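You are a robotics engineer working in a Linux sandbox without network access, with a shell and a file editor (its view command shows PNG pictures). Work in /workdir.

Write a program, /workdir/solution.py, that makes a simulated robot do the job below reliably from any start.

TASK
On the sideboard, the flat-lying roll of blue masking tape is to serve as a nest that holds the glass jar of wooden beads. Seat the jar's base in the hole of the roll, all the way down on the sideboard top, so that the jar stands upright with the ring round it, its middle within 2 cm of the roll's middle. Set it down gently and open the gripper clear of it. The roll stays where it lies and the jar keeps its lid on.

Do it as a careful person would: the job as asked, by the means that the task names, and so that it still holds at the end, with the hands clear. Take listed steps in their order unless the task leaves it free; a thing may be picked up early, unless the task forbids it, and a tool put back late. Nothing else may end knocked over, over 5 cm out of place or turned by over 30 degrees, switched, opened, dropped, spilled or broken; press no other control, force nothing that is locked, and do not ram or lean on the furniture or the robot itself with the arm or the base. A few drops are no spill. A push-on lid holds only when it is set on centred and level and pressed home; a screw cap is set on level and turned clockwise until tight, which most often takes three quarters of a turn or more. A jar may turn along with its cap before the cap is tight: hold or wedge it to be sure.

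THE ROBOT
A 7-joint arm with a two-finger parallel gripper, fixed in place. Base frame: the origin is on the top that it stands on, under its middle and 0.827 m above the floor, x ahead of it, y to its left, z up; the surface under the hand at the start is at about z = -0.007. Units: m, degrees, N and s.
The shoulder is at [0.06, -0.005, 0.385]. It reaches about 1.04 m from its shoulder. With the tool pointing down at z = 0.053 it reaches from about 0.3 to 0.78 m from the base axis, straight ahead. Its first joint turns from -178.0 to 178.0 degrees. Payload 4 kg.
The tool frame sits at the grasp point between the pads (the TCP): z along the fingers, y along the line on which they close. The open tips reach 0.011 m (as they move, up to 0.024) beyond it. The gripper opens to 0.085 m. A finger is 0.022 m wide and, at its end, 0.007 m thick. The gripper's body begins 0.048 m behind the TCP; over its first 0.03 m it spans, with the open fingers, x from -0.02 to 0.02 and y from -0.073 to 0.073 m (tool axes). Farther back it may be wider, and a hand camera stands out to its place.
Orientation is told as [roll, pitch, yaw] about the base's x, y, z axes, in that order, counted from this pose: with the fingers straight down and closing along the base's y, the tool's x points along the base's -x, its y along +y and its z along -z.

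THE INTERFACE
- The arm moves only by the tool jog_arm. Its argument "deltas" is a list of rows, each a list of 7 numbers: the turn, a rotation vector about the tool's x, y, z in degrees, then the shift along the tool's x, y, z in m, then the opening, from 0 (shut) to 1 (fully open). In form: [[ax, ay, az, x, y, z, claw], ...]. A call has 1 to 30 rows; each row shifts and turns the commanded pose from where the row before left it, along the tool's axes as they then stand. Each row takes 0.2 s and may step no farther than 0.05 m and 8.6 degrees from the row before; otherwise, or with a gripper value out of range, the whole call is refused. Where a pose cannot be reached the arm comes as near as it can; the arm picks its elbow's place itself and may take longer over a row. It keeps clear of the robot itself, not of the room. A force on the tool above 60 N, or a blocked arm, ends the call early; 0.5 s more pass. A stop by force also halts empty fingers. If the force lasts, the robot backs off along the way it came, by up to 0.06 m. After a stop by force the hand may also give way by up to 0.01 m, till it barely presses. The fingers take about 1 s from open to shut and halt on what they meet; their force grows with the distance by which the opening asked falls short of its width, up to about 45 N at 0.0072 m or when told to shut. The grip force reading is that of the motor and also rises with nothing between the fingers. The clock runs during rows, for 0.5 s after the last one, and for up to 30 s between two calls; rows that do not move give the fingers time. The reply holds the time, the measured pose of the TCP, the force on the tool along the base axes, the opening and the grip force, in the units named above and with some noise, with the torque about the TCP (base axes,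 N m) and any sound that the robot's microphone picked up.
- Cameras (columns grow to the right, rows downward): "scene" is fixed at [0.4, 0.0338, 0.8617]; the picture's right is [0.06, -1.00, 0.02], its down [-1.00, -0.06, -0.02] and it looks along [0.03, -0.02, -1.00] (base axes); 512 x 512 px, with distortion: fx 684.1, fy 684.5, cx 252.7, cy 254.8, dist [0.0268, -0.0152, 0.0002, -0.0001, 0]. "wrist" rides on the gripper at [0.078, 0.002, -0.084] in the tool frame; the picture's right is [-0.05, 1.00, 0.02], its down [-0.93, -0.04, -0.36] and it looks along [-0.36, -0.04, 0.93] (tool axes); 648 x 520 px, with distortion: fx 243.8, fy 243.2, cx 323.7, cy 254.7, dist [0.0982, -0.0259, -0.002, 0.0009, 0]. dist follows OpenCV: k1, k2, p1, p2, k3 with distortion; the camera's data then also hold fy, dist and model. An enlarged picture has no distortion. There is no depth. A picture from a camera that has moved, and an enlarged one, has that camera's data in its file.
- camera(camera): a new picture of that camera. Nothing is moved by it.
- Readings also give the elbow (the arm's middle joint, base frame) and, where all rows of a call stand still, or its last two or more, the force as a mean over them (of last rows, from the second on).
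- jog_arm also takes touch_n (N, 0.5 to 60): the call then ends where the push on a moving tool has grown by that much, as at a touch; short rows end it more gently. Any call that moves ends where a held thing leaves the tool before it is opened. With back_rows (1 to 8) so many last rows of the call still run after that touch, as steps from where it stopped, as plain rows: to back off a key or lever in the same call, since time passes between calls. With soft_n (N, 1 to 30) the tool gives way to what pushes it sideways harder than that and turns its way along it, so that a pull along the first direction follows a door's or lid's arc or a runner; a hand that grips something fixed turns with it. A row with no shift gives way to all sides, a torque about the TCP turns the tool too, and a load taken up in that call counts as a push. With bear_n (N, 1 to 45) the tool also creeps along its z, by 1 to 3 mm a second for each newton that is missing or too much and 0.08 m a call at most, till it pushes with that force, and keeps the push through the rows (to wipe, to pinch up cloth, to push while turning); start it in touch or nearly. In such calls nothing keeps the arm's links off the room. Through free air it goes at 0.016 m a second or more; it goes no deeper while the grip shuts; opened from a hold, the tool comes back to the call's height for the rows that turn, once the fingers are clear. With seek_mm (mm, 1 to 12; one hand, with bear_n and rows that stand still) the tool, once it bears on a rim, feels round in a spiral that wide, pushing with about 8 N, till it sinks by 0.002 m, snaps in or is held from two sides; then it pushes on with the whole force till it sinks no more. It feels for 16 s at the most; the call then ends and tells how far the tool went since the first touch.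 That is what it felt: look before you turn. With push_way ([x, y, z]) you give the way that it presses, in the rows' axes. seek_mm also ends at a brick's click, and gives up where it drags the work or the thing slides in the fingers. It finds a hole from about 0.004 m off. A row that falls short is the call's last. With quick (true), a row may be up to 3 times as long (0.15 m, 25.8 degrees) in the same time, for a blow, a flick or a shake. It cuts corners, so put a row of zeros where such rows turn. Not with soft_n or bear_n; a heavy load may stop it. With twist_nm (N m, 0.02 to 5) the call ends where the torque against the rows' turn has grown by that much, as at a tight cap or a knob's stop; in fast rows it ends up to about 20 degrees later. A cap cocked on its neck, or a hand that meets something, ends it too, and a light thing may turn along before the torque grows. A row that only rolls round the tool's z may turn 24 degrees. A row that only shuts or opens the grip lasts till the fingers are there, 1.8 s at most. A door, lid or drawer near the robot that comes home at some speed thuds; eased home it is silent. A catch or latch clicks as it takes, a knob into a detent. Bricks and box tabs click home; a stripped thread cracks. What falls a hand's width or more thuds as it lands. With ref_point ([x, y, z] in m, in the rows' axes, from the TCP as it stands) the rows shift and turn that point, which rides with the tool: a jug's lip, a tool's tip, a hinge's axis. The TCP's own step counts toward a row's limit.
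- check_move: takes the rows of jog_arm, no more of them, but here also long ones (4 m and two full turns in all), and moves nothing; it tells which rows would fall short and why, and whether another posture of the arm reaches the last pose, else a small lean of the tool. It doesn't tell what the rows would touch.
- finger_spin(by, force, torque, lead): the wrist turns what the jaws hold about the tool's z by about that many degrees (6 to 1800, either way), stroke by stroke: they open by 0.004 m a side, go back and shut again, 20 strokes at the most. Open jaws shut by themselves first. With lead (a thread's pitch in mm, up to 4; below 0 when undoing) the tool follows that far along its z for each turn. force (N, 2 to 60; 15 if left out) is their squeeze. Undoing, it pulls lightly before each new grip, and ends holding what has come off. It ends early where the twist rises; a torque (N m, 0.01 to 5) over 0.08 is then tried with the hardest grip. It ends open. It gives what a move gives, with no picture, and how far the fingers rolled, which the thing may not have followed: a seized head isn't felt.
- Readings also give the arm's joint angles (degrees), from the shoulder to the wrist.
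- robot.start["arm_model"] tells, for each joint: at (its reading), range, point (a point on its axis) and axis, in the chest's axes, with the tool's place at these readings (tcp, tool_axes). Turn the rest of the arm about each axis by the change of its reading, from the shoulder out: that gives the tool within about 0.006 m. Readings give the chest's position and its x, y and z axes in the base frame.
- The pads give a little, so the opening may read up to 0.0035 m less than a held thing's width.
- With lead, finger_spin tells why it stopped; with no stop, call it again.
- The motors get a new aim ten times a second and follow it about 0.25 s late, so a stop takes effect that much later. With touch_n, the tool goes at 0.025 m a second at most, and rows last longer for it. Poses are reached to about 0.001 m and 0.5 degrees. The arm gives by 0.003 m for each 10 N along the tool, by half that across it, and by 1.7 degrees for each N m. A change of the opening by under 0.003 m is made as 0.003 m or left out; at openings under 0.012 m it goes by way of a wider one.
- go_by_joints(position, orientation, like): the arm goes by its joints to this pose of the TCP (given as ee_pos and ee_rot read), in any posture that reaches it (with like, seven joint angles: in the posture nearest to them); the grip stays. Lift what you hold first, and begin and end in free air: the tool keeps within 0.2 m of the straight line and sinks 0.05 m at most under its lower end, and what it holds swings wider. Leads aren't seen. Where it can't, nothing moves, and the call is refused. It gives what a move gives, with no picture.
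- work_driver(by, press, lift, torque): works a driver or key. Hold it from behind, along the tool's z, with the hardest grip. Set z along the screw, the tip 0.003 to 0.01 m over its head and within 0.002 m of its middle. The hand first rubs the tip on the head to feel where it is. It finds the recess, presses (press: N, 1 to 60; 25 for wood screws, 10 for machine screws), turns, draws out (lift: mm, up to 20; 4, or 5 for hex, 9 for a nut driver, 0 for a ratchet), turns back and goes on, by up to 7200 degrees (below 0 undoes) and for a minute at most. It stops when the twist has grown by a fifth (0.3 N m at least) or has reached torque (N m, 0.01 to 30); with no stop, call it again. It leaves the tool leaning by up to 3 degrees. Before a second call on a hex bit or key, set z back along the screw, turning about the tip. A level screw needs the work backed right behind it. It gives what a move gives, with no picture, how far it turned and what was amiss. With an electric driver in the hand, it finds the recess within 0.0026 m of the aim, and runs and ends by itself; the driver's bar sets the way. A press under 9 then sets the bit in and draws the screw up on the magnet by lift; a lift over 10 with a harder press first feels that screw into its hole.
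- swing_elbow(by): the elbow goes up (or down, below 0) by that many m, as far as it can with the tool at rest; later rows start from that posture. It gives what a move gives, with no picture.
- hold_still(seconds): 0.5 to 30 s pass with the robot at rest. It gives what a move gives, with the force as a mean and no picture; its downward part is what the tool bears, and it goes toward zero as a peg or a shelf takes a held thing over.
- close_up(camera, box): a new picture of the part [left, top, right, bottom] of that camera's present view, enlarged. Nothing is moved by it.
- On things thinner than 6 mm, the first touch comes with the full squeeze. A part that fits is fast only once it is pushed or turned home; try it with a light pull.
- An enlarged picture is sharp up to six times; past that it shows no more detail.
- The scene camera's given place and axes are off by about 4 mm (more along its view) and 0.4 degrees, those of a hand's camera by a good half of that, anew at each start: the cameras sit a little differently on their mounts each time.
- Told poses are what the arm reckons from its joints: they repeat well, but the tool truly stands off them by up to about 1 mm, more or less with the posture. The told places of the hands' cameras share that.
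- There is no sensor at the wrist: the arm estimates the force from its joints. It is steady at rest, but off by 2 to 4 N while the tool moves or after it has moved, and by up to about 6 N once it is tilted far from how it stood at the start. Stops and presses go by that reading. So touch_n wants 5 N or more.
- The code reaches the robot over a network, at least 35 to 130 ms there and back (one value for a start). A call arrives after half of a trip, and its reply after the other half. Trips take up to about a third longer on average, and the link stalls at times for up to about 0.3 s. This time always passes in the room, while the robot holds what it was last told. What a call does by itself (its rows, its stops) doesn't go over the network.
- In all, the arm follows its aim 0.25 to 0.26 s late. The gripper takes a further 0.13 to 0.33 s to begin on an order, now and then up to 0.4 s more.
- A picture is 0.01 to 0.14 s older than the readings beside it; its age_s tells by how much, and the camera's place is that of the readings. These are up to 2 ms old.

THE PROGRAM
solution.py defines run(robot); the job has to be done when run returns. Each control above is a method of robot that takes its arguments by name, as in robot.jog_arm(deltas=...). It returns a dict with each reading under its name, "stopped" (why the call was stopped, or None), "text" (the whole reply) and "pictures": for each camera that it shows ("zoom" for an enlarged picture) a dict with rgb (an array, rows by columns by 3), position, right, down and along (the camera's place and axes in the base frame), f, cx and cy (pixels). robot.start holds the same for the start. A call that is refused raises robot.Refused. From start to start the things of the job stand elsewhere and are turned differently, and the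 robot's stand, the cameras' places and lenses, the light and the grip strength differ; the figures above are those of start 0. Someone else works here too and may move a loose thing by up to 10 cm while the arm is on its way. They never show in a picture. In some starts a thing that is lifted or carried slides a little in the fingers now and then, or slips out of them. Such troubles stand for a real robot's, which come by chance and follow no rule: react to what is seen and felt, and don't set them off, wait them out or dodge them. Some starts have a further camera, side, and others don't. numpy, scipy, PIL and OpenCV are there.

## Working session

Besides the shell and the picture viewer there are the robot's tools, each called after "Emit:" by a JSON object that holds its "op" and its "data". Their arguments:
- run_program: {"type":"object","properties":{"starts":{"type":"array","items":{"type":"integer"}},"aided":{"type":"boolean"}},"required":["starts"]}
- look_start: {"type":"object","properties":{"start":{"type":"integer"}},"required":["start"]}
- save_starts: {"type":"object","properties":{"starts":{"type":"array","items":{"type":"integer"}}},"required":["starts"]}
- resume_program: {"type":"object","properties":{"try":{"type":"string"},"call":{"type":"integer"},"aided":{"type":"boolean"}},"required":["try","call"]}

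Start 0 reads:
t: 0.0
ee_pos: [0.5081, -0.1935, 0.3241]
ee_rot: [-0.1, 0.0, 0.1]
wrist_force: [0.0, 0.0, 0.0]
torque: [0.0, 0.0, 0.0]
grip_width: 0.0852
grasp_force: 0.2
joint angles: [-0.6, 30.8, 36.7, 85.9, -19.0, 69.6, -139.9]
elbow: [0.278, -0.009, 0.7439]
chest position: [0.0, -0.0, 0.3848]
chest axes: [[1.0, 0.0, 0.0], [0.0, 1.0, 0.0], [0.0, 0.0, 1.0]]
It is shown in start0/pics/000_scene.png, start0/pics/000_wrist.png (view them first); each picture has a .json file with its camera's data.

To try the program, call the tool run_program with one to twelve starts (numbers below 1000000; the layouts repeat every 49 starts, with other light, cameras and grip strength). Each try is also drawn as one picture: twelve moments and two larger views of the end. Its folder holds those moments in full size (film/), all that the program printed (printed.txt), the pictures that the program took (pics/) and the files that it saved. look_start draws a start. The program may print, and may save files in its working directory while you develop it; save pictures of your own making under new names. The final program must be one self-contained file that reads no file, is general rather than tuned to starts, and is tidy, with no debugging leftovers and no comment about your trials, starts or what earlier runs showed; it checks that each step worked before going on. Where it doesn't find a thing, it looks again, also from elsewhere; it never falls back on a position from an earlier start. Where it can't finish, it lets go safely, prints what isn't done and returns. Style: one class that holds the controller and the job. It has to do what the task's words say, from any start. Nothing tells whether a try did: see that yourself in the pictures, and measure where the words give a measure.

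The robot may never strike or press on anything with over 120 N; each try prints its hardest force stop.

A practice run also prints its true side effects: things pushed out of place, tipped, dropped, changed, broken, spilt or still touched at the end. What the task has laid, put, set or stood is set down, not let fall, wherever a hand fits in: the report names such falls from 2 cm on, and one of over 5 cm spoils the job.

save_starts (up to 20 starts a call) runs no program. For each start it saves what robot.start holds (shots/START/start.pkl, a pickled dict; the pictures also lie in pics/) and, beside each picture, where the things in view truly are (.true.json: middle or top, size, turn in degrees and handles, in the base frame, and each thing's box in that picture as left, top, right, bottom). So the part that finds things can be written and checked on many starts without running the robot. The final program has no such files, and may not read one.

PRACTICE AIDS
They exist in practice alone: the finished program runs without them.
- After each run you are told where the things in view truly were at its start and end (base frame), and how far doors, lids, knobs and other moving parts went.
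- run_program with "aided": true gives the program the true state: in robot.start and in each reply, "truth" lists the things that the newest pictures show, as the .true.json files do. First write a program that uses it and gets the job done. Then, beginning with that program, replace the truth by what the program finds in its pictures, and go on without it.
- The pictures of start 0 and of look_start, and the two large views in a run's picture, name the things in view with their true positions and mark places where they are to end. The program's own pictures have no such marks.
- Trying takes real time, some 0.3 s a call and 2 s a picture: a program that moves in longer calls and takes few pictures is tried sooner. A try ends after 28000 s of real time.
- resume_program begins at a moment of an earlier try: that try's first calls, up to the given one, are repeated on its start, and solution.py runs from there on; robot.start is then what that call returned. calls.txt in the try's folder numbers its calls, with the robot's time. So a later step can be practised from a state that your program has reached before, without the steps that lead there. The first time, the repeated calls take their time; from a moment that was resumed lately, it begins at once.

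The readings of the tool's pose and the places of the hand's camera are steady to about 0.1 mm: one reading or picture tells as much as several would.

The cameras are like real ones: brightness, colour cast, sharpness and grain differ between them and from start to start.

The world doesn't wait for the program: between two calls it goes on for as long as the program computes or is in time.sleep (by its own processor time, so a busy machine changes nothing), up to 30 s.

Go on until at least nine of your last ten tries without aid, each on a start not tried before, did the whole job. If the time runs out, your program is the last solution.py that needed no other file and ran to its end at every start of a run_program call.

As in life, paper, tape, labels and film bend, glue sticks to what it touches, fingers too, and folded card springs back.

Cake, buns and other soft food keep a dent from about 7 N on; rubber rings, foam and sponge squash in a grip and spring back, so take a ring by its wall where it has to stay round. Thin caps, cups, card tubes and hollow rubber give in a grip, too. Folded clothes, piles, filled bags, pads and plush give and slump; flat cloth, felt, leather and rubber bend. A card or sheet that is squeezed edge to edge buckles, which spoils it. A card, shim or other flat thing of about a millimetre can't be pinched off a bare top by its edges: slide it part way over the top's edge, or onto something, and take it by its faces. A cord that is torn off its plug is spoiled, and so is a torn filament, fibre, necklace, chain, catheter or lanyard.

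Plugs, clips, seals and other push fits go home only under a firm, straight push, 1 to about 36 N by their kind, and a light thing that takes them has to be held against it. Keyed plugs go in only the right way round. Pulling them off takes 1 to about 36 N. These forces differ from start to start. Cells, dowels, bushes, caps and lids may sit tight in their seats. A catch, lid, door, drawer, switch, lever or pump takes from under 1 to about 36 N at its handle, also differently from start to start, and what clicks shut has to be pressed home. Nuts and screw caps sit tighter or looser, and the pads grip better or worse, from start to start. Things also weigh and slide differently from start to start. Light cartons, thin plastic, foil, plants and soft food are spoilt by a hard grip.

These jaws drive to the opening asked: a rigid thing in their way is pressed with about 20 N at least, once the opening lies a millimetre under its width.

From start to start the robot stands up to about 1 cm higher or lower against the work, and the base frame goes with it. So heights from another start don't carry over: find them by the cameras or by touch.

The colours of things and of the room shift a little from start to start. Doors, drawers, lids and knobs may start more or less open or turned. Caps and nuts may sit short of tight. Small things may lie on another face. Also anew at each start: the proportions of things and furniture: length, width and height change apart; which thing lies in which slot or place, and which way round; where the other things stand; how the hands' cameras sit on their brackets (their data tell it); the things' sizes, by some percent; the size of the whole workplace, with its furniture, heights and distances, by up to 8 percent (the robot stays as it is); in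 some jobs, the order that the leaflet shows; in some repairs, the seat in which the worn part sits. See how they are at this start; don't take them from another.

```bash
cd /workdir; ls -laR . | head -50; cat start0/pics/*.json; nproc; python3 -c "import cv2, scipy, numpy; print(cv2.__version__, scipy.__version__, numpy.__version__)"
```

```text
.:
total 16
drwxr-xr-x  4 agent agent 4096 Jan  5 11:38 .
drwxr-xr-x 22 root  root  4096 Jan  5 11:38 ..
drwxr-xr-x  2 agent agent 4096 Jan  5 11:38 pics
drwxr-xr-x  3 agent agent 4096 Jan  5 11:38 start0

./pics:
total 8
drwxr-xr-x 2 agent agent 4096 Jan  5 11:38 .
drwxr-xr-x 4 agent agent 4096 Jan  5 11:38 ..

./start0:
total 12
drwxr-xr-x 3 agent agent 4096 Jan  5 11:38 .
drwxr-xr-x 4 agent agent 4096 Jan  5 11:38 ..
drwxr-xr-x 2 agent agent 4096 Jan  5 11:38 pics

./start0/pics:
total 880
drwxr-xr-x 2 agent agent   4096 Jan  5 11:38 .
drwxr-xr-x 3 agent agent   4096 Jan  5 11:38 ..
-rw-r--r-- 1 agent agent    278 Jan  1  1970 000_scene.json
-rw-r--r-- 1 agent agent 415133 Jan  1  1970 000_scene.png
-rw-r--r-- 1 agent agent    276 Jan  1  1970 000_wrist.json
-rw-r--r-- 1 agent agent 462999 Jan  1  1970 000_wrist.png
{"position": [0.4, 0.0338, 0.8617], "right": [0.0602, -0.9979, 0.0241], "down": [-0.9979, -0.0607, -0.0237], "along": [0.0251, -0.0226, -0.9994], "f": 684.1, "cx": 252.7, "cy": 254.8, "fy": 684.5, "dist": [0.0268, -0.0152, 0.0002, -0.0001, 0], "model": "radial", "age_s": 0.094}{"position": [0.429, -0.1915, 0.4071], "right": [0.0495, 0.9985, -0.0214], "down": [0.9324, -0.0385, 0.3594], "along": [0.358, -0.0377, -0.933], "f": 243.8, "cx": 323.7, "cy": 254.7, "fy": 243.2, "dist": [0.0982, -0.0259, -0.002, 0.0009, 0], "model": "radial", "age_s": 0.048}2
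4.12.0 1.16.1 2.3.5
```

View /workdir/start0/pics/000_scene.png

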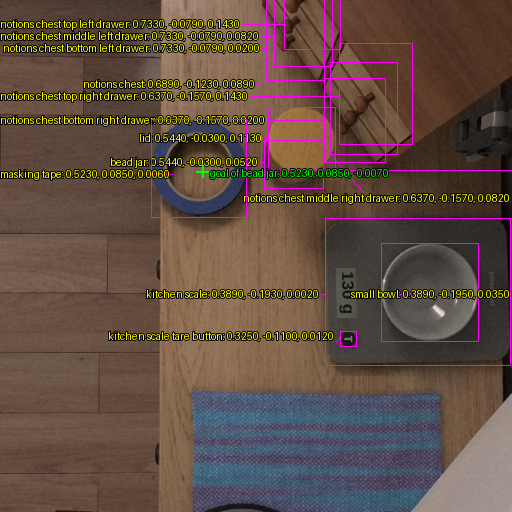

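View /workdir/start0/pics/000_wrist.png

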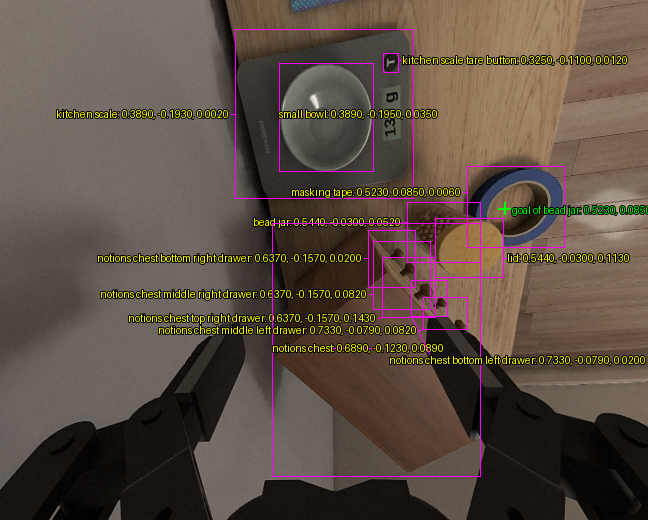

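Emit:
{"op": "save_starts", "data": {"starts": [0,1,2,3,4,5,6,7,8,9,10,11,12,13,14,15,16,17,18,19]}}

```text
shots/0: start.pkl, pics/000_scene.true.json, pics/000_wrist.true.json
shots/1: start.pkl, pics/000_scene.true.json, pics/000_wrist.true.json, pics/000_side.true.json
shots/2: start.pkl, pics/000_scene.true.json, pics/000_wrist.true.json, pics/000_side.true.json
shots/3: start.pkl, pics/000_scene.true.json, pics/000_wrist.true.json, pics/000_side.true.json
shots/4: start.pkl, pics/000_scene.true.json, pics/000_wrist.true.json, pics/000_side.true.json
shots/5: start.pkl, pics/000_scene.true.json, pics/000_wrist.true.json, pics/000_side.true.json
shots/6: start.pkl, pics/000_scene.true.json, pics/000_wrist.true.json
shots/7: start.pkl, pics/000_scene.true.json, pics/000_wrist.true.json, pics/000_side.true.json
shots/8: start.pkl, pics/000_scene.true.json, pics/000_wrist.true.json, pics/000_side.true.json
shots/9: start.pkl, pics/000_scene.true.json, pics/000_wrist.true.json, pics/000_side.true.json
shots/10: start.pkl, pics/000_scene.true.json, pics/000_wrist.true.json
shots/11: start.pkl, pics/000_scene.true.json, pics/000_wrist.true.json, pics/000_side.true.json
shots/12: start.pkl, pics/000_scene.true.json, pics/000_wrist.true.json
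shots/13: start.pkl, pics/000_scene.true.json, pics/000_wrist.true.json, pics/000_side.true.json
shots/14: start.pkl, pics/000_scene.true.json, pics/000_wrist.true.json, pics/000_side.true.json
shots/15: start.pkl, pics/000_scene.true.json, pics/000_wrist.true.json
shots/16: start.pkl, pics/000_scene.true.json, pics/000_wrist.true.json
shots/17: start.pkl, pics/000_scene.true.json, pics/000_wrist.true.json
shots/18: start.pkl, pics/000_scene.true.json, pics/000_wrist.true.json, pics/000_side.true.json
shots/19: start.pkl, pics/000_scene.true.json, pics/000_wrist.true.json
```

```bash
cd /workdir; ls -R shots/0 shots/1; cat shots/0/pics/*scene*.true.json; python3 -c "
import pickle
d=pickle.load(open('shots/0/start.pkl','rb'))
for k,v in d.items():
    if k=='pictures':
        for c,p in v.items(): print(c,{a:(b if a!='rgb' else b.shape) for a,b in p.items()})
    else: print(k,v)
"
```

```text
shots/0:
pics
start.pkl

shots/0/pics:
000_scene.json
000_scene.png
000_scene.true.json
000_wrist.json
000_wrist.png
000_wrist.true.json

shots/1:
pics
start.pkl

shots/1/pics:
000_scene.json
000_scene.png
000_scene.true.json
000_side.json
000_side.png
000_side.true.json
000_wrist.json
000_wrist.png
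000_wrist.true.json
{"time_s": 0.0, "things": [{"name": "bead jar", "centre": [0.544, -0.03, 0.052], "size": [0.072, 0.072, 0.118], "yaw": -177.0, "tilt": 0, "foot_top_z": [-0.007, 0.111], "box": [264, 140, 323, 188]}, {"name": "sideboard top", "top": [0.144, -0.104, -0.007], "size": [1.373, 0.418], "yaw": -177.0}, {"name": "notions chest top right drawer", "centre": [0.637, -0.157, 0.143], "handles": [[0.58, -0.087, 0.151]], "moves": "slides", "axis": [-0.63, 0.78, 0.0], "now": 0.0, "shut_open": [0.0, 0.113], "box": [339, 43, 412, 144]}, {"name": "lid", "centre": [0.544, -0.03, 0.113], "size": [0.072, 0.072, 0.018], "yaw": -177.0, "tilt": 0, "foot_top_z": [0.104, 0.122], "box": [268, 107, 335, 175]}, {"name": "notions chest middle right drawer", "centre": [0.637, -0.157, 0.082], "handles": [[0.58, -0.087, 0.089]], "moves": "slides", "axis": [-0.63, 0.78, 0.0], "now": 0.0, "shut_open": [0.0, 0.113], "box": [330, 62, 397, 154]}, {"name": "notions chest", "centre": [0.689, -0.123, 0.089], "size": [0.164, 0.256, 0.193], "yaw": -51.0, "tilt": 0, "foot_top_z": [-0.007, 0.186], "box": [261, -6, 513, 170]}, {"name": "notions chest top left drawer", "centre": [0.733, -0.079, 0.143], "handles": [[0.677, -0.009, 0.151]], "moves": "slides", "axis": [-0.63, 0.78, 0.0], "now": 0.0, "shut_open": [0.0, 0.113], "box": [284, -5, 340, 49]}, {"name": "small bowl", "centre": [0.389, -0.195, 0.035], "size": [0.113, 0.11, 0.047], "yaw": -85.0, "tilt": 0, "foot_top_z": [0.011, 0.059], "box": [381, 243, 478, 341]}, {"name": "notions chest bottom right drawer", "centre": [0.637, -0.157, 0.02], "handles": [[0.58, -0.087, 0.028]], "moves": "slides", "axis": [-0.63, 0.78, 0.0], "now": 0.0, "shut_open": [0.0, 0.113], "box": [324, 78, 385, 162]}, {"name": "kitchen scale", "centre": [0.389, -0.193, 0.002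], "size": [0.174, 0.225, 0.018], "yaw": -175.0, "tilt": 0, "foot_top_z": [-0.007, 0.011], "box": [325, 218, 510, 365]}, {"name": "notions chest middle left drawer", "centre": [0.733, -0.079, 0.082], "handles": [[0.677, -0.009, 0.089]], "moves": "slides", "axis": [-0.63, 0.78, 0.0], "now": 0.0, "shut_open": [0.0, 0.113], "box": [274, -5, 332, 66]}, {"name": "kitchen scale tare button", "centre": [0.325, -0.11, 0.012], "handles": [[0.325, -0.11, 0.014]], "moves": "slides", "axis": [0.0, 0.0, -1.0], "now": -0.0, "shut_open": [0.0, 0.002], "box": [340, 331, 356, 346]}, {"name": "notions chest bottom left drawer", "centre": [0.733, -0.079, 0.02], "handles": [[0.677, -0.009, 0.028]], "moves": "slides", "axis": [-0.63, 0.78, 0.0], "now": 0.0, "shut_open": [0.0, 0.113], "box": [266, -5, 324, 80]}, {"name": "masking tape", "centre": [0.523, 0.085, 0.006], "size": [0.115, 0.115, 0.026], "yaw": -87.0, "tilt": 0, "foot_top_z": [-0.007, 0.019], "box": [151, 119, 246, 217]}]}stopped None
text t: 0.0
ee_pos: [0.5081, -0.1935, 0.3241]
ee_rot: [-0.1, 0.0, 0.1]
wrist_force: [0.0, 0.0, 0.0]
torque: [0.0, 0.0, 0.0]
grip_width: 0.0852
grasp_force: 0.2
joint angles: [-0.6, 30.8, 36.7, 85.9, -19.0, 69.6, -139.9]
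elbow: [0.278, -0.009, 0.7439]
chest position: [0.0, -0.0, 0.3848]
chest axes: [[1.0, 0.0, 0.0], [0.0, 1.0, 0.0], [0.0, 0.0, 1.0]]
t 0.0
ee_pos [0.5081, -0.1935, 0.3241]
ee_rot [-0.1, 0.0, 0.1]
wrist_force [0.0, 0.0, 0.0]
torque [0.0, 0.0, 0.0]
grip_width 0.0852
grasp_force 0.2
joint angles [-0.6, 30.8, 36.7, 85.9, -19.0, 69.6, -139.9]
elbow [0.278, -0.009, 0.7439]
chest position [0.0, -0.0, 0.3848]
chest axes [[1.0, 0.0, 0.0], [0.0, 1.0, 0.0], [0.0, 0.0, 1.0]]
scene {'position': array([0.4   , 0.0338, 0.8617]), 'right': array([ 0.0602, -0.9979,  0.0241]), 'down': array([-0.9979, -0.0607, -0.0237]), 'along': array([ 0.0251, -0.0226, -0.9994]), 'f': 684.1, 'cx': 252.7, 'cy': 254.8, 'fy': 684.5, 'dist': array([ 0.0268, -0.0152,  0.0002, -0.0001,  0.    ]), 'model': 'radial', 'age_s': 0.094, 'rgb': (512, 512, 3)}
wrist {'position': array([ 0.429 , -0.1915,  0.4071]), 'right': array([ 0.0495,  0.9985, -0.0214]), 'down': array([ 0.9324, -0.0385,  0.3594]), 'along': array([ 0.358 , -0.0377, -0.933 ]), 'f': 243.8, 'cx': 323.7, 'cy': 254.7, 'fy': 243.2, 'dist': array([ 0.0982, -0.0259, -0.002 ,  0.0009,  0.    ]), 'model': 'radial', 'age_s': 0.048, 'rgb': (520, 648, 3)}
arm_model {'at': [-0.56, 30.75, 36.68, 85.85, -18.96, 69.63, -139.88], 'range': [[-175.0, 175.0], [-126.0, 126.0], [-175.0, 175.0], [2.0, 145.0], [-175.0, 175.0], [-117.0, 117.0], [-175.0, 175.0]], 'point': [[0.06, 0.0, -0.1283], [0.0599, -0.0054, 0.0], [0.1675, -0.0128, 0.1808], [0.2783, -0.0088, 0.3597], [0.4314, -0.1293, 0.2854], [0.5077, -0.193, 0.2487], [0.5079, -0.1932, 0.0812]], 'axis': [[0.0, 0.0, 1.0], [0.0097, 1.0, 0.0], [-0.5113, 0.005, -0.8594], [0.5211, 0.797, -0.3054], [-0.7186, 0.6028, 0.3468], [0.6425, 0.7663, -0.0008], [-0.0006, 0.0015, 1.0]], 'slides': [False, False, False, False, False, False,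 False], 'tcp': [0.508, -0.1934, -0.0608], 'tool_axes': [[-1.0, -0.0025, -0.0006], [-0.0025, 1.0, -0.0015], [0.0006, -0.0015, -1.0]]}
```

Emit:
{"op": "save_starts", "data": {"starts": [20,21,22,23,24,25,26,27,28,29,30,31,32,33,34]}}

```text
shots/20: start.pkl, pics/000_scene.true.json, pics/000_wrist.true.json
shots/21: start.pkl, pics/000_scene.true.json, pics/000_wrist.true.json, pics/000_side.true.json
shots/22: start.pkl, pics/000_scene.true.json, pics/000_wrist.true.json, pics/000_side.true.json
shots/23: start.pkl, pics/000_scene.true.json, pics/000_wrist.true.json
shots/24: start.pkl, pics/000_scene.true.json, pics/000_wrist.true.json, pics/000_side.true.json
shots/25: start.pkl, pics/000_scene.true.json, pics/000_wrist.true.json, pics/000_side.true.json
shots/26: start.pkl, pics/000_scene.true.json, pics/000_wrist.true.json, pics/000_side.true.json
shots/27: start.pkl, pics/000_scene.true.json, pics/000_wrist.true.json
shots/28: start.pkl, pics/000_scene.true.json, pics/000_wrist.true.json
shots/29: start.pkl, pics/000_scene.true.json, pics/000_wrist.true.json, pics/000_side.true.json
shots/30: start.pkl, pics/000_scene.true.json, pics/000_wrist.true.json, pics/000_side.true.json
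shots/31: start.pkl, pics/000_scene.true.json, pics/000_wrist.true.json, pics/000_side.true.json
shots/32: start.pkl, pics/000_scene.true.json, pics/000_wrist.true.json, pics/000_side.true.json
shots/33: start.pkl, pics/000_scene.true.json, pics/000_wrist.true.json
shots/34: start.pkl, pics/000_scene.true.json, pics/000_wrist.true.json
```

```bash
cd /workdir; cat > util.py <<'E'
import pickle, json, glob, os, numpy as np, cv2
def load(s):
    d=pickle.load(open(f'shots/{s}/start.pkl','rb'))
    T={}
    for f in glob.glob(f'shots/{s}/pics/*.true.json'):
        for t in json.load(open(f))['things']: T[t['name']]=t
    return d,T
def starts(): return sorted(int(x) for x in os.listdir('shots'))
def sheet(ims,n,name):
    h=max(i.shape[0] for i in ims); w=max(i.shape[1] for i in ims)
    r=(len(ims)+n-1)//n
    S=np.zeros((r*h,n*w,3),np.uint8)
    for k,i in enumerate(ims): S[k//n*h:k//n*h+i.shape[0],k%n*w:k%n*w+i.shape[1]]=i
    cv2.imwrite(name,S[...,::-1])
def lab(im,t):
    im=np.ascontiguousarray(im).copy(); cv2.putText(im,str(t),(5,20),0,0.7,(255,255,0),2); return im
E
python3 -c "
from util import *
for s in starts():
    d,T=load(s)
    j=T.get('bead jar');l=T.get('lid');m=T.get('masking tape')
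    print(s,d['ee_pos'],d['ee_rot'],'J',j and (j['centre'],j['size']),'L',l and (l['size'],l['foot_top_z']),'T',m and (m['centre'],m['size'],m['foot_top_z']), d['pictures']['scene']['position'],d['pictures']['scene']['f'])
    print('    ',[k for k in T if 'drawer' not in k])
S=starts()
for k in range(3):
    sheet([lab(load(s)[0]['pictures']['scene']['rgb'],s) for s in S[k*12:k*12+12]],4,f'pics/scene{k}.png')
"
```

```text
0 [0.5081, -0.1935, 0.3241] [-0.1, 0.0, 0.1] J ([0.544, -0.03, 0.052], [0.072, 0.072, 0.118]) L ([0.072, 0.072, 0.018], [0.104, 0.122]) T ([0.523, 0.085, 0.006], [0.115, 0.115, 0.026], [-0.007, 0.019]) [0.4    0.0338 0.8617] 684.1
     ['bead jar', 'sideboard top', 'lid', 'notions chest', 'small bowl', 'kitchen scale', 'kitchen scale tare button', 'masking tape']
1 [0.4252, 0.1734, 0.2944] [0.0, 0.0, 0.0] J ([0.37, 0.115, 0.057], [0.075, 0.075, 0.122]) L ([0.075, 0.075, 0.019], [0.111, 0.129]) T ([0.677, -0.003, 0.009], [0.119, 0.119, 0.027], [-0.005, 0.022]) [0.5795 0.7456 0.4996] 539.5
     ['bead jar', 'sideboard top', 'lid', 'kitchen scale tare button', 'small bowl', 'masking tape', 'kitchen scale']
2 [0.4797, -0.2554, 0.3186] [0.0, 0.0, -0.1] J ([0.406, 0.031, 0.048], [0.068, 0.068, 0.111]) L ([0.068, 0.068, 0.017], [0.097, 0.114]) T None [0.217  0.1484 0.9063] 607.1
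     ['bead jar', 'sideboard top', 'notions chest', 'small bowl', 'kitchen scale', 'lid', 'kitchen scale tare button']
3 [0.4699, -0.2723, 0.3187] [0.0, 0.0, 0.0] J ([0.434, -0.006, 0.054], [0.067, 0.067, 0.11]) L ([0.067, 0.067, 0.017], [0.102, 0.119]) T None [0.2457 0.0961 0.8985] 516.8
     ['bead jar', 'sideboard top', 'small bowl', 'notions chest', 'kitchen scale', 'lid', 'kitchen scale tare button']
4 [0.3865, -0.2502, 0.2299] [0.0, -0.1, 0.0] J ([0.361, 0.092, 0.058], [0.075, 0.075, 0.122]) L ([0.075, 0.075, 0.019], [0.112, 0.131]) T None [0.1263 0.6693 0.4583] 454.4
     ['bead jar', 'sideboard top', 'small bowl', 'kitchen scale', 'kitchen scale tare button', 'lid', 'woven sample cloth', 'notions chest']
5 [0.3275, -0.1854, 0.1873] [0.0, 0.0, 0.0] J ([0.415, 0.085, 0.047], [0.067, 0.067, 0.109]) L ([0.067, 0.067, 0.017], [0.095, 0.112]) T ([0.694, -0.028, 0.004], [0.107, 0.107, 0.024], [-0.008, 0.016]) [0.5862 0.1624 0.8944] 545.5
     ['bead jar', 'sideboard top', 'small bowl', 'kitchen scale', 'kitchen scale tare button', 'lid', 'notions chest', 'woven sample cloth', 'masking tape']
6 [0.5362, 0.0858, 0.2755] [0.0, 0.0, 0.0] J ([0.384, 0.094, 0.055], [0.073, 0.073, 0.119]) L ([0.073, 0.073, 0.018], [0.107, 0.126]) T ([0.705, 0.13, 0.008], [0.116, 0.116, 0.026], [-0.005, 0.021]) [0.5371 0.1152 1.3063] 697.9
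     ['bead jar', 'sideboard top', 'lid', 'kitchen scale tare button', 'masking tape', 'small bowl', 'kitchen scale', 'notions chest']
7 [0.4955, 0.1284, 0.2944] [0.0, -0.1, -0.1] J ([0.343, 0.126, 0.056], [0.074, 0.074, 0.121]) L ([0.074, 0.074, 0.019], [0.109, 0.128]) T ([0.639, 0.144, 0.009], [0.118, 0.118, 0.026], [-0.005, 0.022]) [-0.0714  0.7168  0.3141] 631.9
     ['bead jar', 'sideboard top', 'lid', 'masking tape', 'kitchen scale tare button', 'small bowl', 'kitchen scale', 'notions chest']
8 [0.2183, 0.4796, 0.2861] [0.1, 0.0, 0.0] J ([0.378, 0.41, 0.046], [0.067, 0.067, 0.11]) L ([0.067, 0.067, 0.017], [0.094, 0.111]) T ([0.563, 0.485, 0.003], [0.107, 0.107, 0.024], [-0.009, 0.015]) [0.4183 0.449  0.9086] 704.9
     ['bead jar', 'sideboard top', 'lid', 'kitchen scale tare button', 'small bowl', 'kitchen scale', 'masking tape']
9 [0.3529, -0.2946, 0.1963] [0.0, 0.0, 0.0] J ([0.315, 0.055, 0.055], [0.074, 0.074, 0.121]) L ([0.074, 0.074, 0.019], [0.109, 0.127]) T ([0.675, -0.057, 0.008], [0.118, 0.118, 0.026], [-0.005, 0.021]) [0.6112 0.6473 0.3264] 444.1
     ['bead jar', 'sideboard top', 'small bowl', 'kitchen scale', 'kitchen scale tare button', 'notions chest', 'woven sample cloth', 'lid', 'masking tape']
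10 [0.4966, 0.2348, 0.2228] [0.0, 0.0, 0.0] J ([0.621, 0.11, 0.057], [0.072, 0.072, 0.118]) L ([0.072, 0.072, 0.018], [0.109, 0.128]) T ([0.707, -0.008, 0.011], [0.115, 0.115, 0.026], [-0.002, 0.024]) [0.5873 0.2152 0.8821] 690.5
     ['bead jar', 'sideboard top', 'lid', 'masking tape', 'kitchen scale tare button']
11 [0.4338, 0.1854, 0.3013] [0.0, 0.0, 0.0] J ([0.553, 0.032, 0.053], [0.068, 0.068, 0.111]) L ([0.068, 0.068, 0.017], [0.102, 0.119]) T ([0.69, -0.035, 0.009], [0.109, 0.109, 0.024], [-0.003, 0.021]) [ 0.673  -0.0592  0.8647] 685.9
     ['bead jar', 'sideboard top', 'lid', 'kitchen scale tare button', 'masking tape']
12 [0.4151, 0.2105, 0.3033] [0.0, 0.1, -0.2] J ([0.404, 0.133, 0.051], [0.072, 0.072, 0.118]) L ([0.072, 0.072, 0.018], [0.103, 0.121]) T ([0.624, 0.158, 0.005], [0.115, 0.115, 0.026], [-0.008, 0.018]) [0.646  0.0043 0.8523] 711.9
     ['bead jar', 'sideboard top', 'lid', 'masking tape', 'kitchen scale tare button', 'small bowl', 'kitchen scale', 'notions chest']
13 [0.4458, 0.221, 0.2797] [0.0, 0.0, -0.1] J ([0.462, 0.117, 0.055], [0.068, 0.068, 0.112]) L ([0.068, 0.068, 0.017], [0.104, 0.121]) T ([0.643, 0.026, 0.011], [0.109, 0.109, 0.024], [-0.001, 0.023]) [ 0.6601 -0.0616  0.8535] 683.1
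     ['bead jar', 'sideboard top', 'lid', 'kitchen scale tare button', 'masking tape', 'small bowl', 'kitchen scale']
14 [0.5735, 0.1144, 0.2737] [0.0, -0.1, -0.1] J ([0.43, 0.058, 0.05], [0.067, 0.067, 0.11]) L ([0.067, 0.067, 0.017], [0.099, 0.116]) T ([0.584, -0.061, 0.007], [0.107, 0.107, 0.024], [-0.005, 0.019]) [0.2331 0.2387 0.849 ] 697.9
     ['bead jar', 'sideboard top', 'lid', 'masking tape', 'notions chest', 'small bowl', 'kitchen scale tare button', 'kitchen scale']
15 [0.4294, 0.2613, 0.2429] [0.0, 0.0, 0.0] J ([0.385, 0.029, 0.055], [0.072, 0.072, 0.119]) L ([0.072, 0.072, 0.018], [0.108, 0.126]) T ([0.533, 0.021, 0.009], [0.116, 0.116, 0.026], [-0.004, 0.022]) [ 0.3248 -0.1087  0.8677] 577.8
     ['bead jar', 'sideboard top', 'lid', 'masking tape']
16 [0.5421, 0.3072, 0.2472] [0.0, -0.1, 0.0] J ([0.3, -0.007, 0.051], [0.073, 0.073, 0.119]) L ([0.073, 0.073, 0.018], [0.104, 0.122]) T ([0.582, 0.063, 0.005], [0.116, 0.116, 0.026], [-0.008, 0.017]) [ 0.4182 -0.0235  0.9473] 697.9
     ['bead jar', 'sideboard top', 'masking tape', 'lid']
17 [0.5084, 0.312, 0.3167] [0.0, 0.0, 0.0] J ([0.491, -0.062, 0.059], [0.072, 0.072, 0.119]) L ([0.072, 0.072, 0.018], [0.112, 0.13]) T ([0.615, 0.071, 0.013], [0.116, 0.116, 0.026], [0.0, 0.026]) [ 0.4016 -0.0107  0.9017] 602.7
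     ['bead jar', 'sideboard top', 'masking tape', 'lid']
18 [0.5647, -0.1028, 0.3237] [0.0, 0.0, 0.0] J ([0.316, 0.133, 0.053], [0.074, 0.074, 0.121]) L ([0.074, 0.074, 0.019], [0.106, 0.125]) T ([0.753, 0.043, 0.006], [0.118, 0.118, 0.026], [-0.007, 0.019]) [0.0739 0.7571 0.3876] 504.1
     ['bead jar', 'sideboard top', 'notions chest', 'small bowl', 'kitchen scale', 'kitchen scale tare button', 'masking tape', 'lid']
19 [0.5269, 0.2803, 0.2875] [0.0, 0.0, 0.1] J ([0.468, 0.006, 0.054], [0.073, 0.073, 0.119]) L ([0.073, 0.073, 0.018], [0.107, 0.125]) T ([0.68, -0.037, 0.007], [0.116, 0.116, 0.026], [-0.005, 0.02]) [0.4633 0.0482 0.95  ] 556.7
     ['bead jar', 'sideboard top', 'lid', 'masking tape']
20 [0.4788, 0.1945, 0.3023] [0.0, 0.0, 0.0] J ([0.42, 0.129, 0.053], [0.065, 0.065, 0.107]) L ([0.065, 0.065, 0.017], [0.1, 0.116]) T ([0.579, 0.056, 0.011], [0.104, 0.104, 0.023], [-0.001, 0.023]) [0.4145 0.0373 0.8867] 684.1
     ['bead jar', 'sideboard top', 'lid', 'masking tape', 'kitchen scale tare button', 'small bowl', 'kitchen scale', 'notions chest']
21 [0.1003, -0.5319, 0.2213] [0.0, 0.0, 0.0] J ([0.064, -0.263, 0.055], [0.068, 0.068, 0.111]) L ([0.068, 0.068, 0.017], [0.104, 0.121]) T ([0.078, -0.725, 0.011], [0.109, 0.109, 0.024], [-0.001, 0.023]) [ 0.344  -0.3776  0.9744] 650.9
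     ['bead jar', 'notions chest', 'masking tape', 'lid', 'kitchen scale tare button', 'small bowl', 'kitchen scale']
22 [0.4527, 0.1629, 0.2233] [0.0, -0.1, 0.0] J ([0.434, 0.06, 0.055], [0.067, 0.067, 0.11]) L ([0.067, 0.067, 0.017], [0.103, 0.12]) T ([0.61, -0.043, 0.011], [0.108, 0.108, 0.024], [-0.001, 0.023]) [0.4399 0.0219 0.9115] 691.0
     ['bead jar', 'sideboard top', 'lid', 'kitchen scale tare button', 'masking tape', 'small bowl', 'kitchen scale', 'wound bobbin', 'woven sample cloth']
23 [0.4302, 0.1848, 0.3197] [0.0, 0.0, 0.0] J ([0.408, 0.149, 0.052], [0.072, 0.072, 0.119]) L ([0.072, 0.072, 0.018], [0.104, 0.122]) T ([0.635, 0.056, 0.005], [0.116, 0.116, 0.026], [-0.008, 0.018]) [0.5484 0.0245 0.9003] 568.4
     ['bead jar', 'sideboard top', 'lid', 'kitchen scale tare button', 'small bowl', 'masking tape', 'kitchen scale']
24 [0.3556, -0.1226, 0.1904] [0.0, 0.0, 0.0] J ([0.424, 0.149, 0.051], [0.066, 0.066, 0.108]) L ([0.066, 0.066, 0.017], [0.098, 0.115]) T None [0.6285 0.0454 0.9049] 630.4
     ['bead jar', 'sideboard top', 'small bowl', 'kitchen scale', 'kitchen scale tare button', 'lid', 'woven sample cloth', 'notions chest']
25 [0.5196, -0.1032, 0.3012] [0.0, 0.0, 0.0] J ([0.438, 0.085, 0.047], [0.068, 0.068, 0.112]) L ([0.068, 0.068, 0.017], [0.096, 0.114]) T ([0.603, 0.109, 0.003], [0.109, 0.109, 0.024], [-0.009, 0.015]) [ 0.5224 -0.0158  0.8927] 704.9
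     ['bead jar', 'sideboard top', 'notions chest', 'lid', 'small bowl', 'kitchen scale', 'kitchen scale tare button', 'masking tape']
26 [0.4512, 0.1391, 0.2149] [0.0, 0.0, 0.0] J ([0.296, 0.076, 0.043], [0.064, 0.064, 0.106]) L ([0.064, 0.064, 0.016], [0.09, 0.106]) T ([0.51, 0.041, 0.002], [0.103, 0.103, 0.023], [-0.009, 0.014]) [0.2244 0.1118 0.8954] 711.9
     ['bead jar', 'sideboard top', 'lid', 'masking tape', 'kitchen scale tare button', 'small bowl', 'kitchen scale', 'notions chest', 'woven sample cloth']
27 [0.618, 0.0593, 0.222] [0.0, -0.1, -0.1] J ([0.326, -0.03, 0.045], [0.065, 0.065, 0.107]) L ([0.065, 0.065, 0.017], [0.093, 0.109]) T ([0.72, 0.027, 0.003], [0.105, 0.105, 0.023], [-0.009, 0.015]) [0.492  0.2561 1.3023] 684.1
     ['bead jar', 'sideboard top', 'masking tape', 'notions chest', 'lid', 'small bowl', 'kitchen scale', 'kitchen scale tare button']
28 [0.5409, -0.1447, 0.3059] [0.0, -0.1, 0.1] J ([0.349, 0.036, 0.053], [0.065, 0.065, 0.107]) L ([0.065, 0.065, 0.017], [0.1, 0.116]) T ([0.585, -0.061, 0.011], [0.104, 0.104, 0.023], [-0.001, 0.022]) [0.3207 0.201  0.8891] 527.3
     ['bead jar', 'sideboard top', 'notions chest', 'masking tape', 'lid', 'small bowl', 'kitchen scale', 'kitchen scale tare button']
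29 [0.4966, -0.2209, 0.3156] [0.0, 0.0, 0.0] J ([0.468, 0.023, 0.047], [0.064, 0.064, 0.106]) L ([0.064, 0.064, 0.016], [0.093, 0.11]) T ([0.718, -0.053, 0.005], [0.103, 0.103, 0.023], [-0.006, 0.017]) [0.2459 0.0936 0.8716] 551.5
     ['bead jar', 'sideboard top', 'notions chest', 'small bowl', 'lid', 'kitchen scale', 'kitchen scale tare button', 'masking tape']
30 [0.5348, 0.1887, 0.3019] [0.0, 0.0, 0.0] J ([0.389, 0.065, 0.056], [0.074, 0.074, 0.121]) L ([0.074, 0.074, 0.019], [0.109, 0.128]) T ([0.747, -0.028, 0.008], [0.118, 0.118, 0.026], [-0.005, 0.022]) [1.4402 0.5706 0.4581] 719.0
     ['bead jar', 'sideboard top', 'lid', 'masking tape', 'kitchen scale tare button', 'small bowl']
31 [0.4296, 0.2813, 0.2742] [0.0, 0.0, 0.0] J ([0.097, 0.268, 0.059], [0.073, 0.073, 0.12]) L ([0.073, 0.073, 0.019], [0.112, 0.13]) T ([0.37, 0.46, 0.012], [0.117, 0.117, 0.026], [-0.001, 0.025]) [-0.4326  0.5564  0.4931] 501.2
     ['bead jar', 'notions chest', 'small bowl', 'kitchen scale', 'masking tape', 'kitchen scale tare button', 'lid']
32 [0.2137, 0.4998, 0.2301] [0.0, 0.0, 0.0] J ([0.287, 0.444, 0.053], [0.064, 0.064, 0.106]) L ([0.064, 0.064, 0.016], [0.099, 0.116]) T ([0.324, 0.553, 0.011], [0.103, 0.103, 0.023], [0.0, 0.023]) [0.404  0.4491 0.8408] 697.9
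     ['bead jar', 'lid', 'masking tape', 'notions chest', 'kitchen scale tare button', 'small bowl', 'kitchen scale']
33 [0.3458, 0.3392, 0.218] [0.0, 0.0, 0.0] J ([0.312, 0.057, 0.052], [0.068, 0.068, 0.112]) L ([0.068, 0.068, 0.017], [0.101, 0.118]) T None [0.5601 0.1242 0.9667] 691.0
     ['bead jar', 'sideboard top', 'lid', 'kitchen scale tare button']
34 [0.534, -0.1023, 0.295] [0.0, -0.1, 0.1] J ([0.627, 0.147, 0.057], [0.073, 0.073, 0.119]) L ([0.073, 0.073, 0.018], [0.109, 0.128]) T ([0.681, 0.032, 0.01], [0.116, 0.116, 0.026], [-0.003, 0.023]) [0.5847 0.1774 0.8345] 711.9
     ['bead jar', 'sideboard top', 'small bowl', 'notions chest', 'kitchen scale', 'lid', 'masking tape', 'kitchen scale tare button']
```

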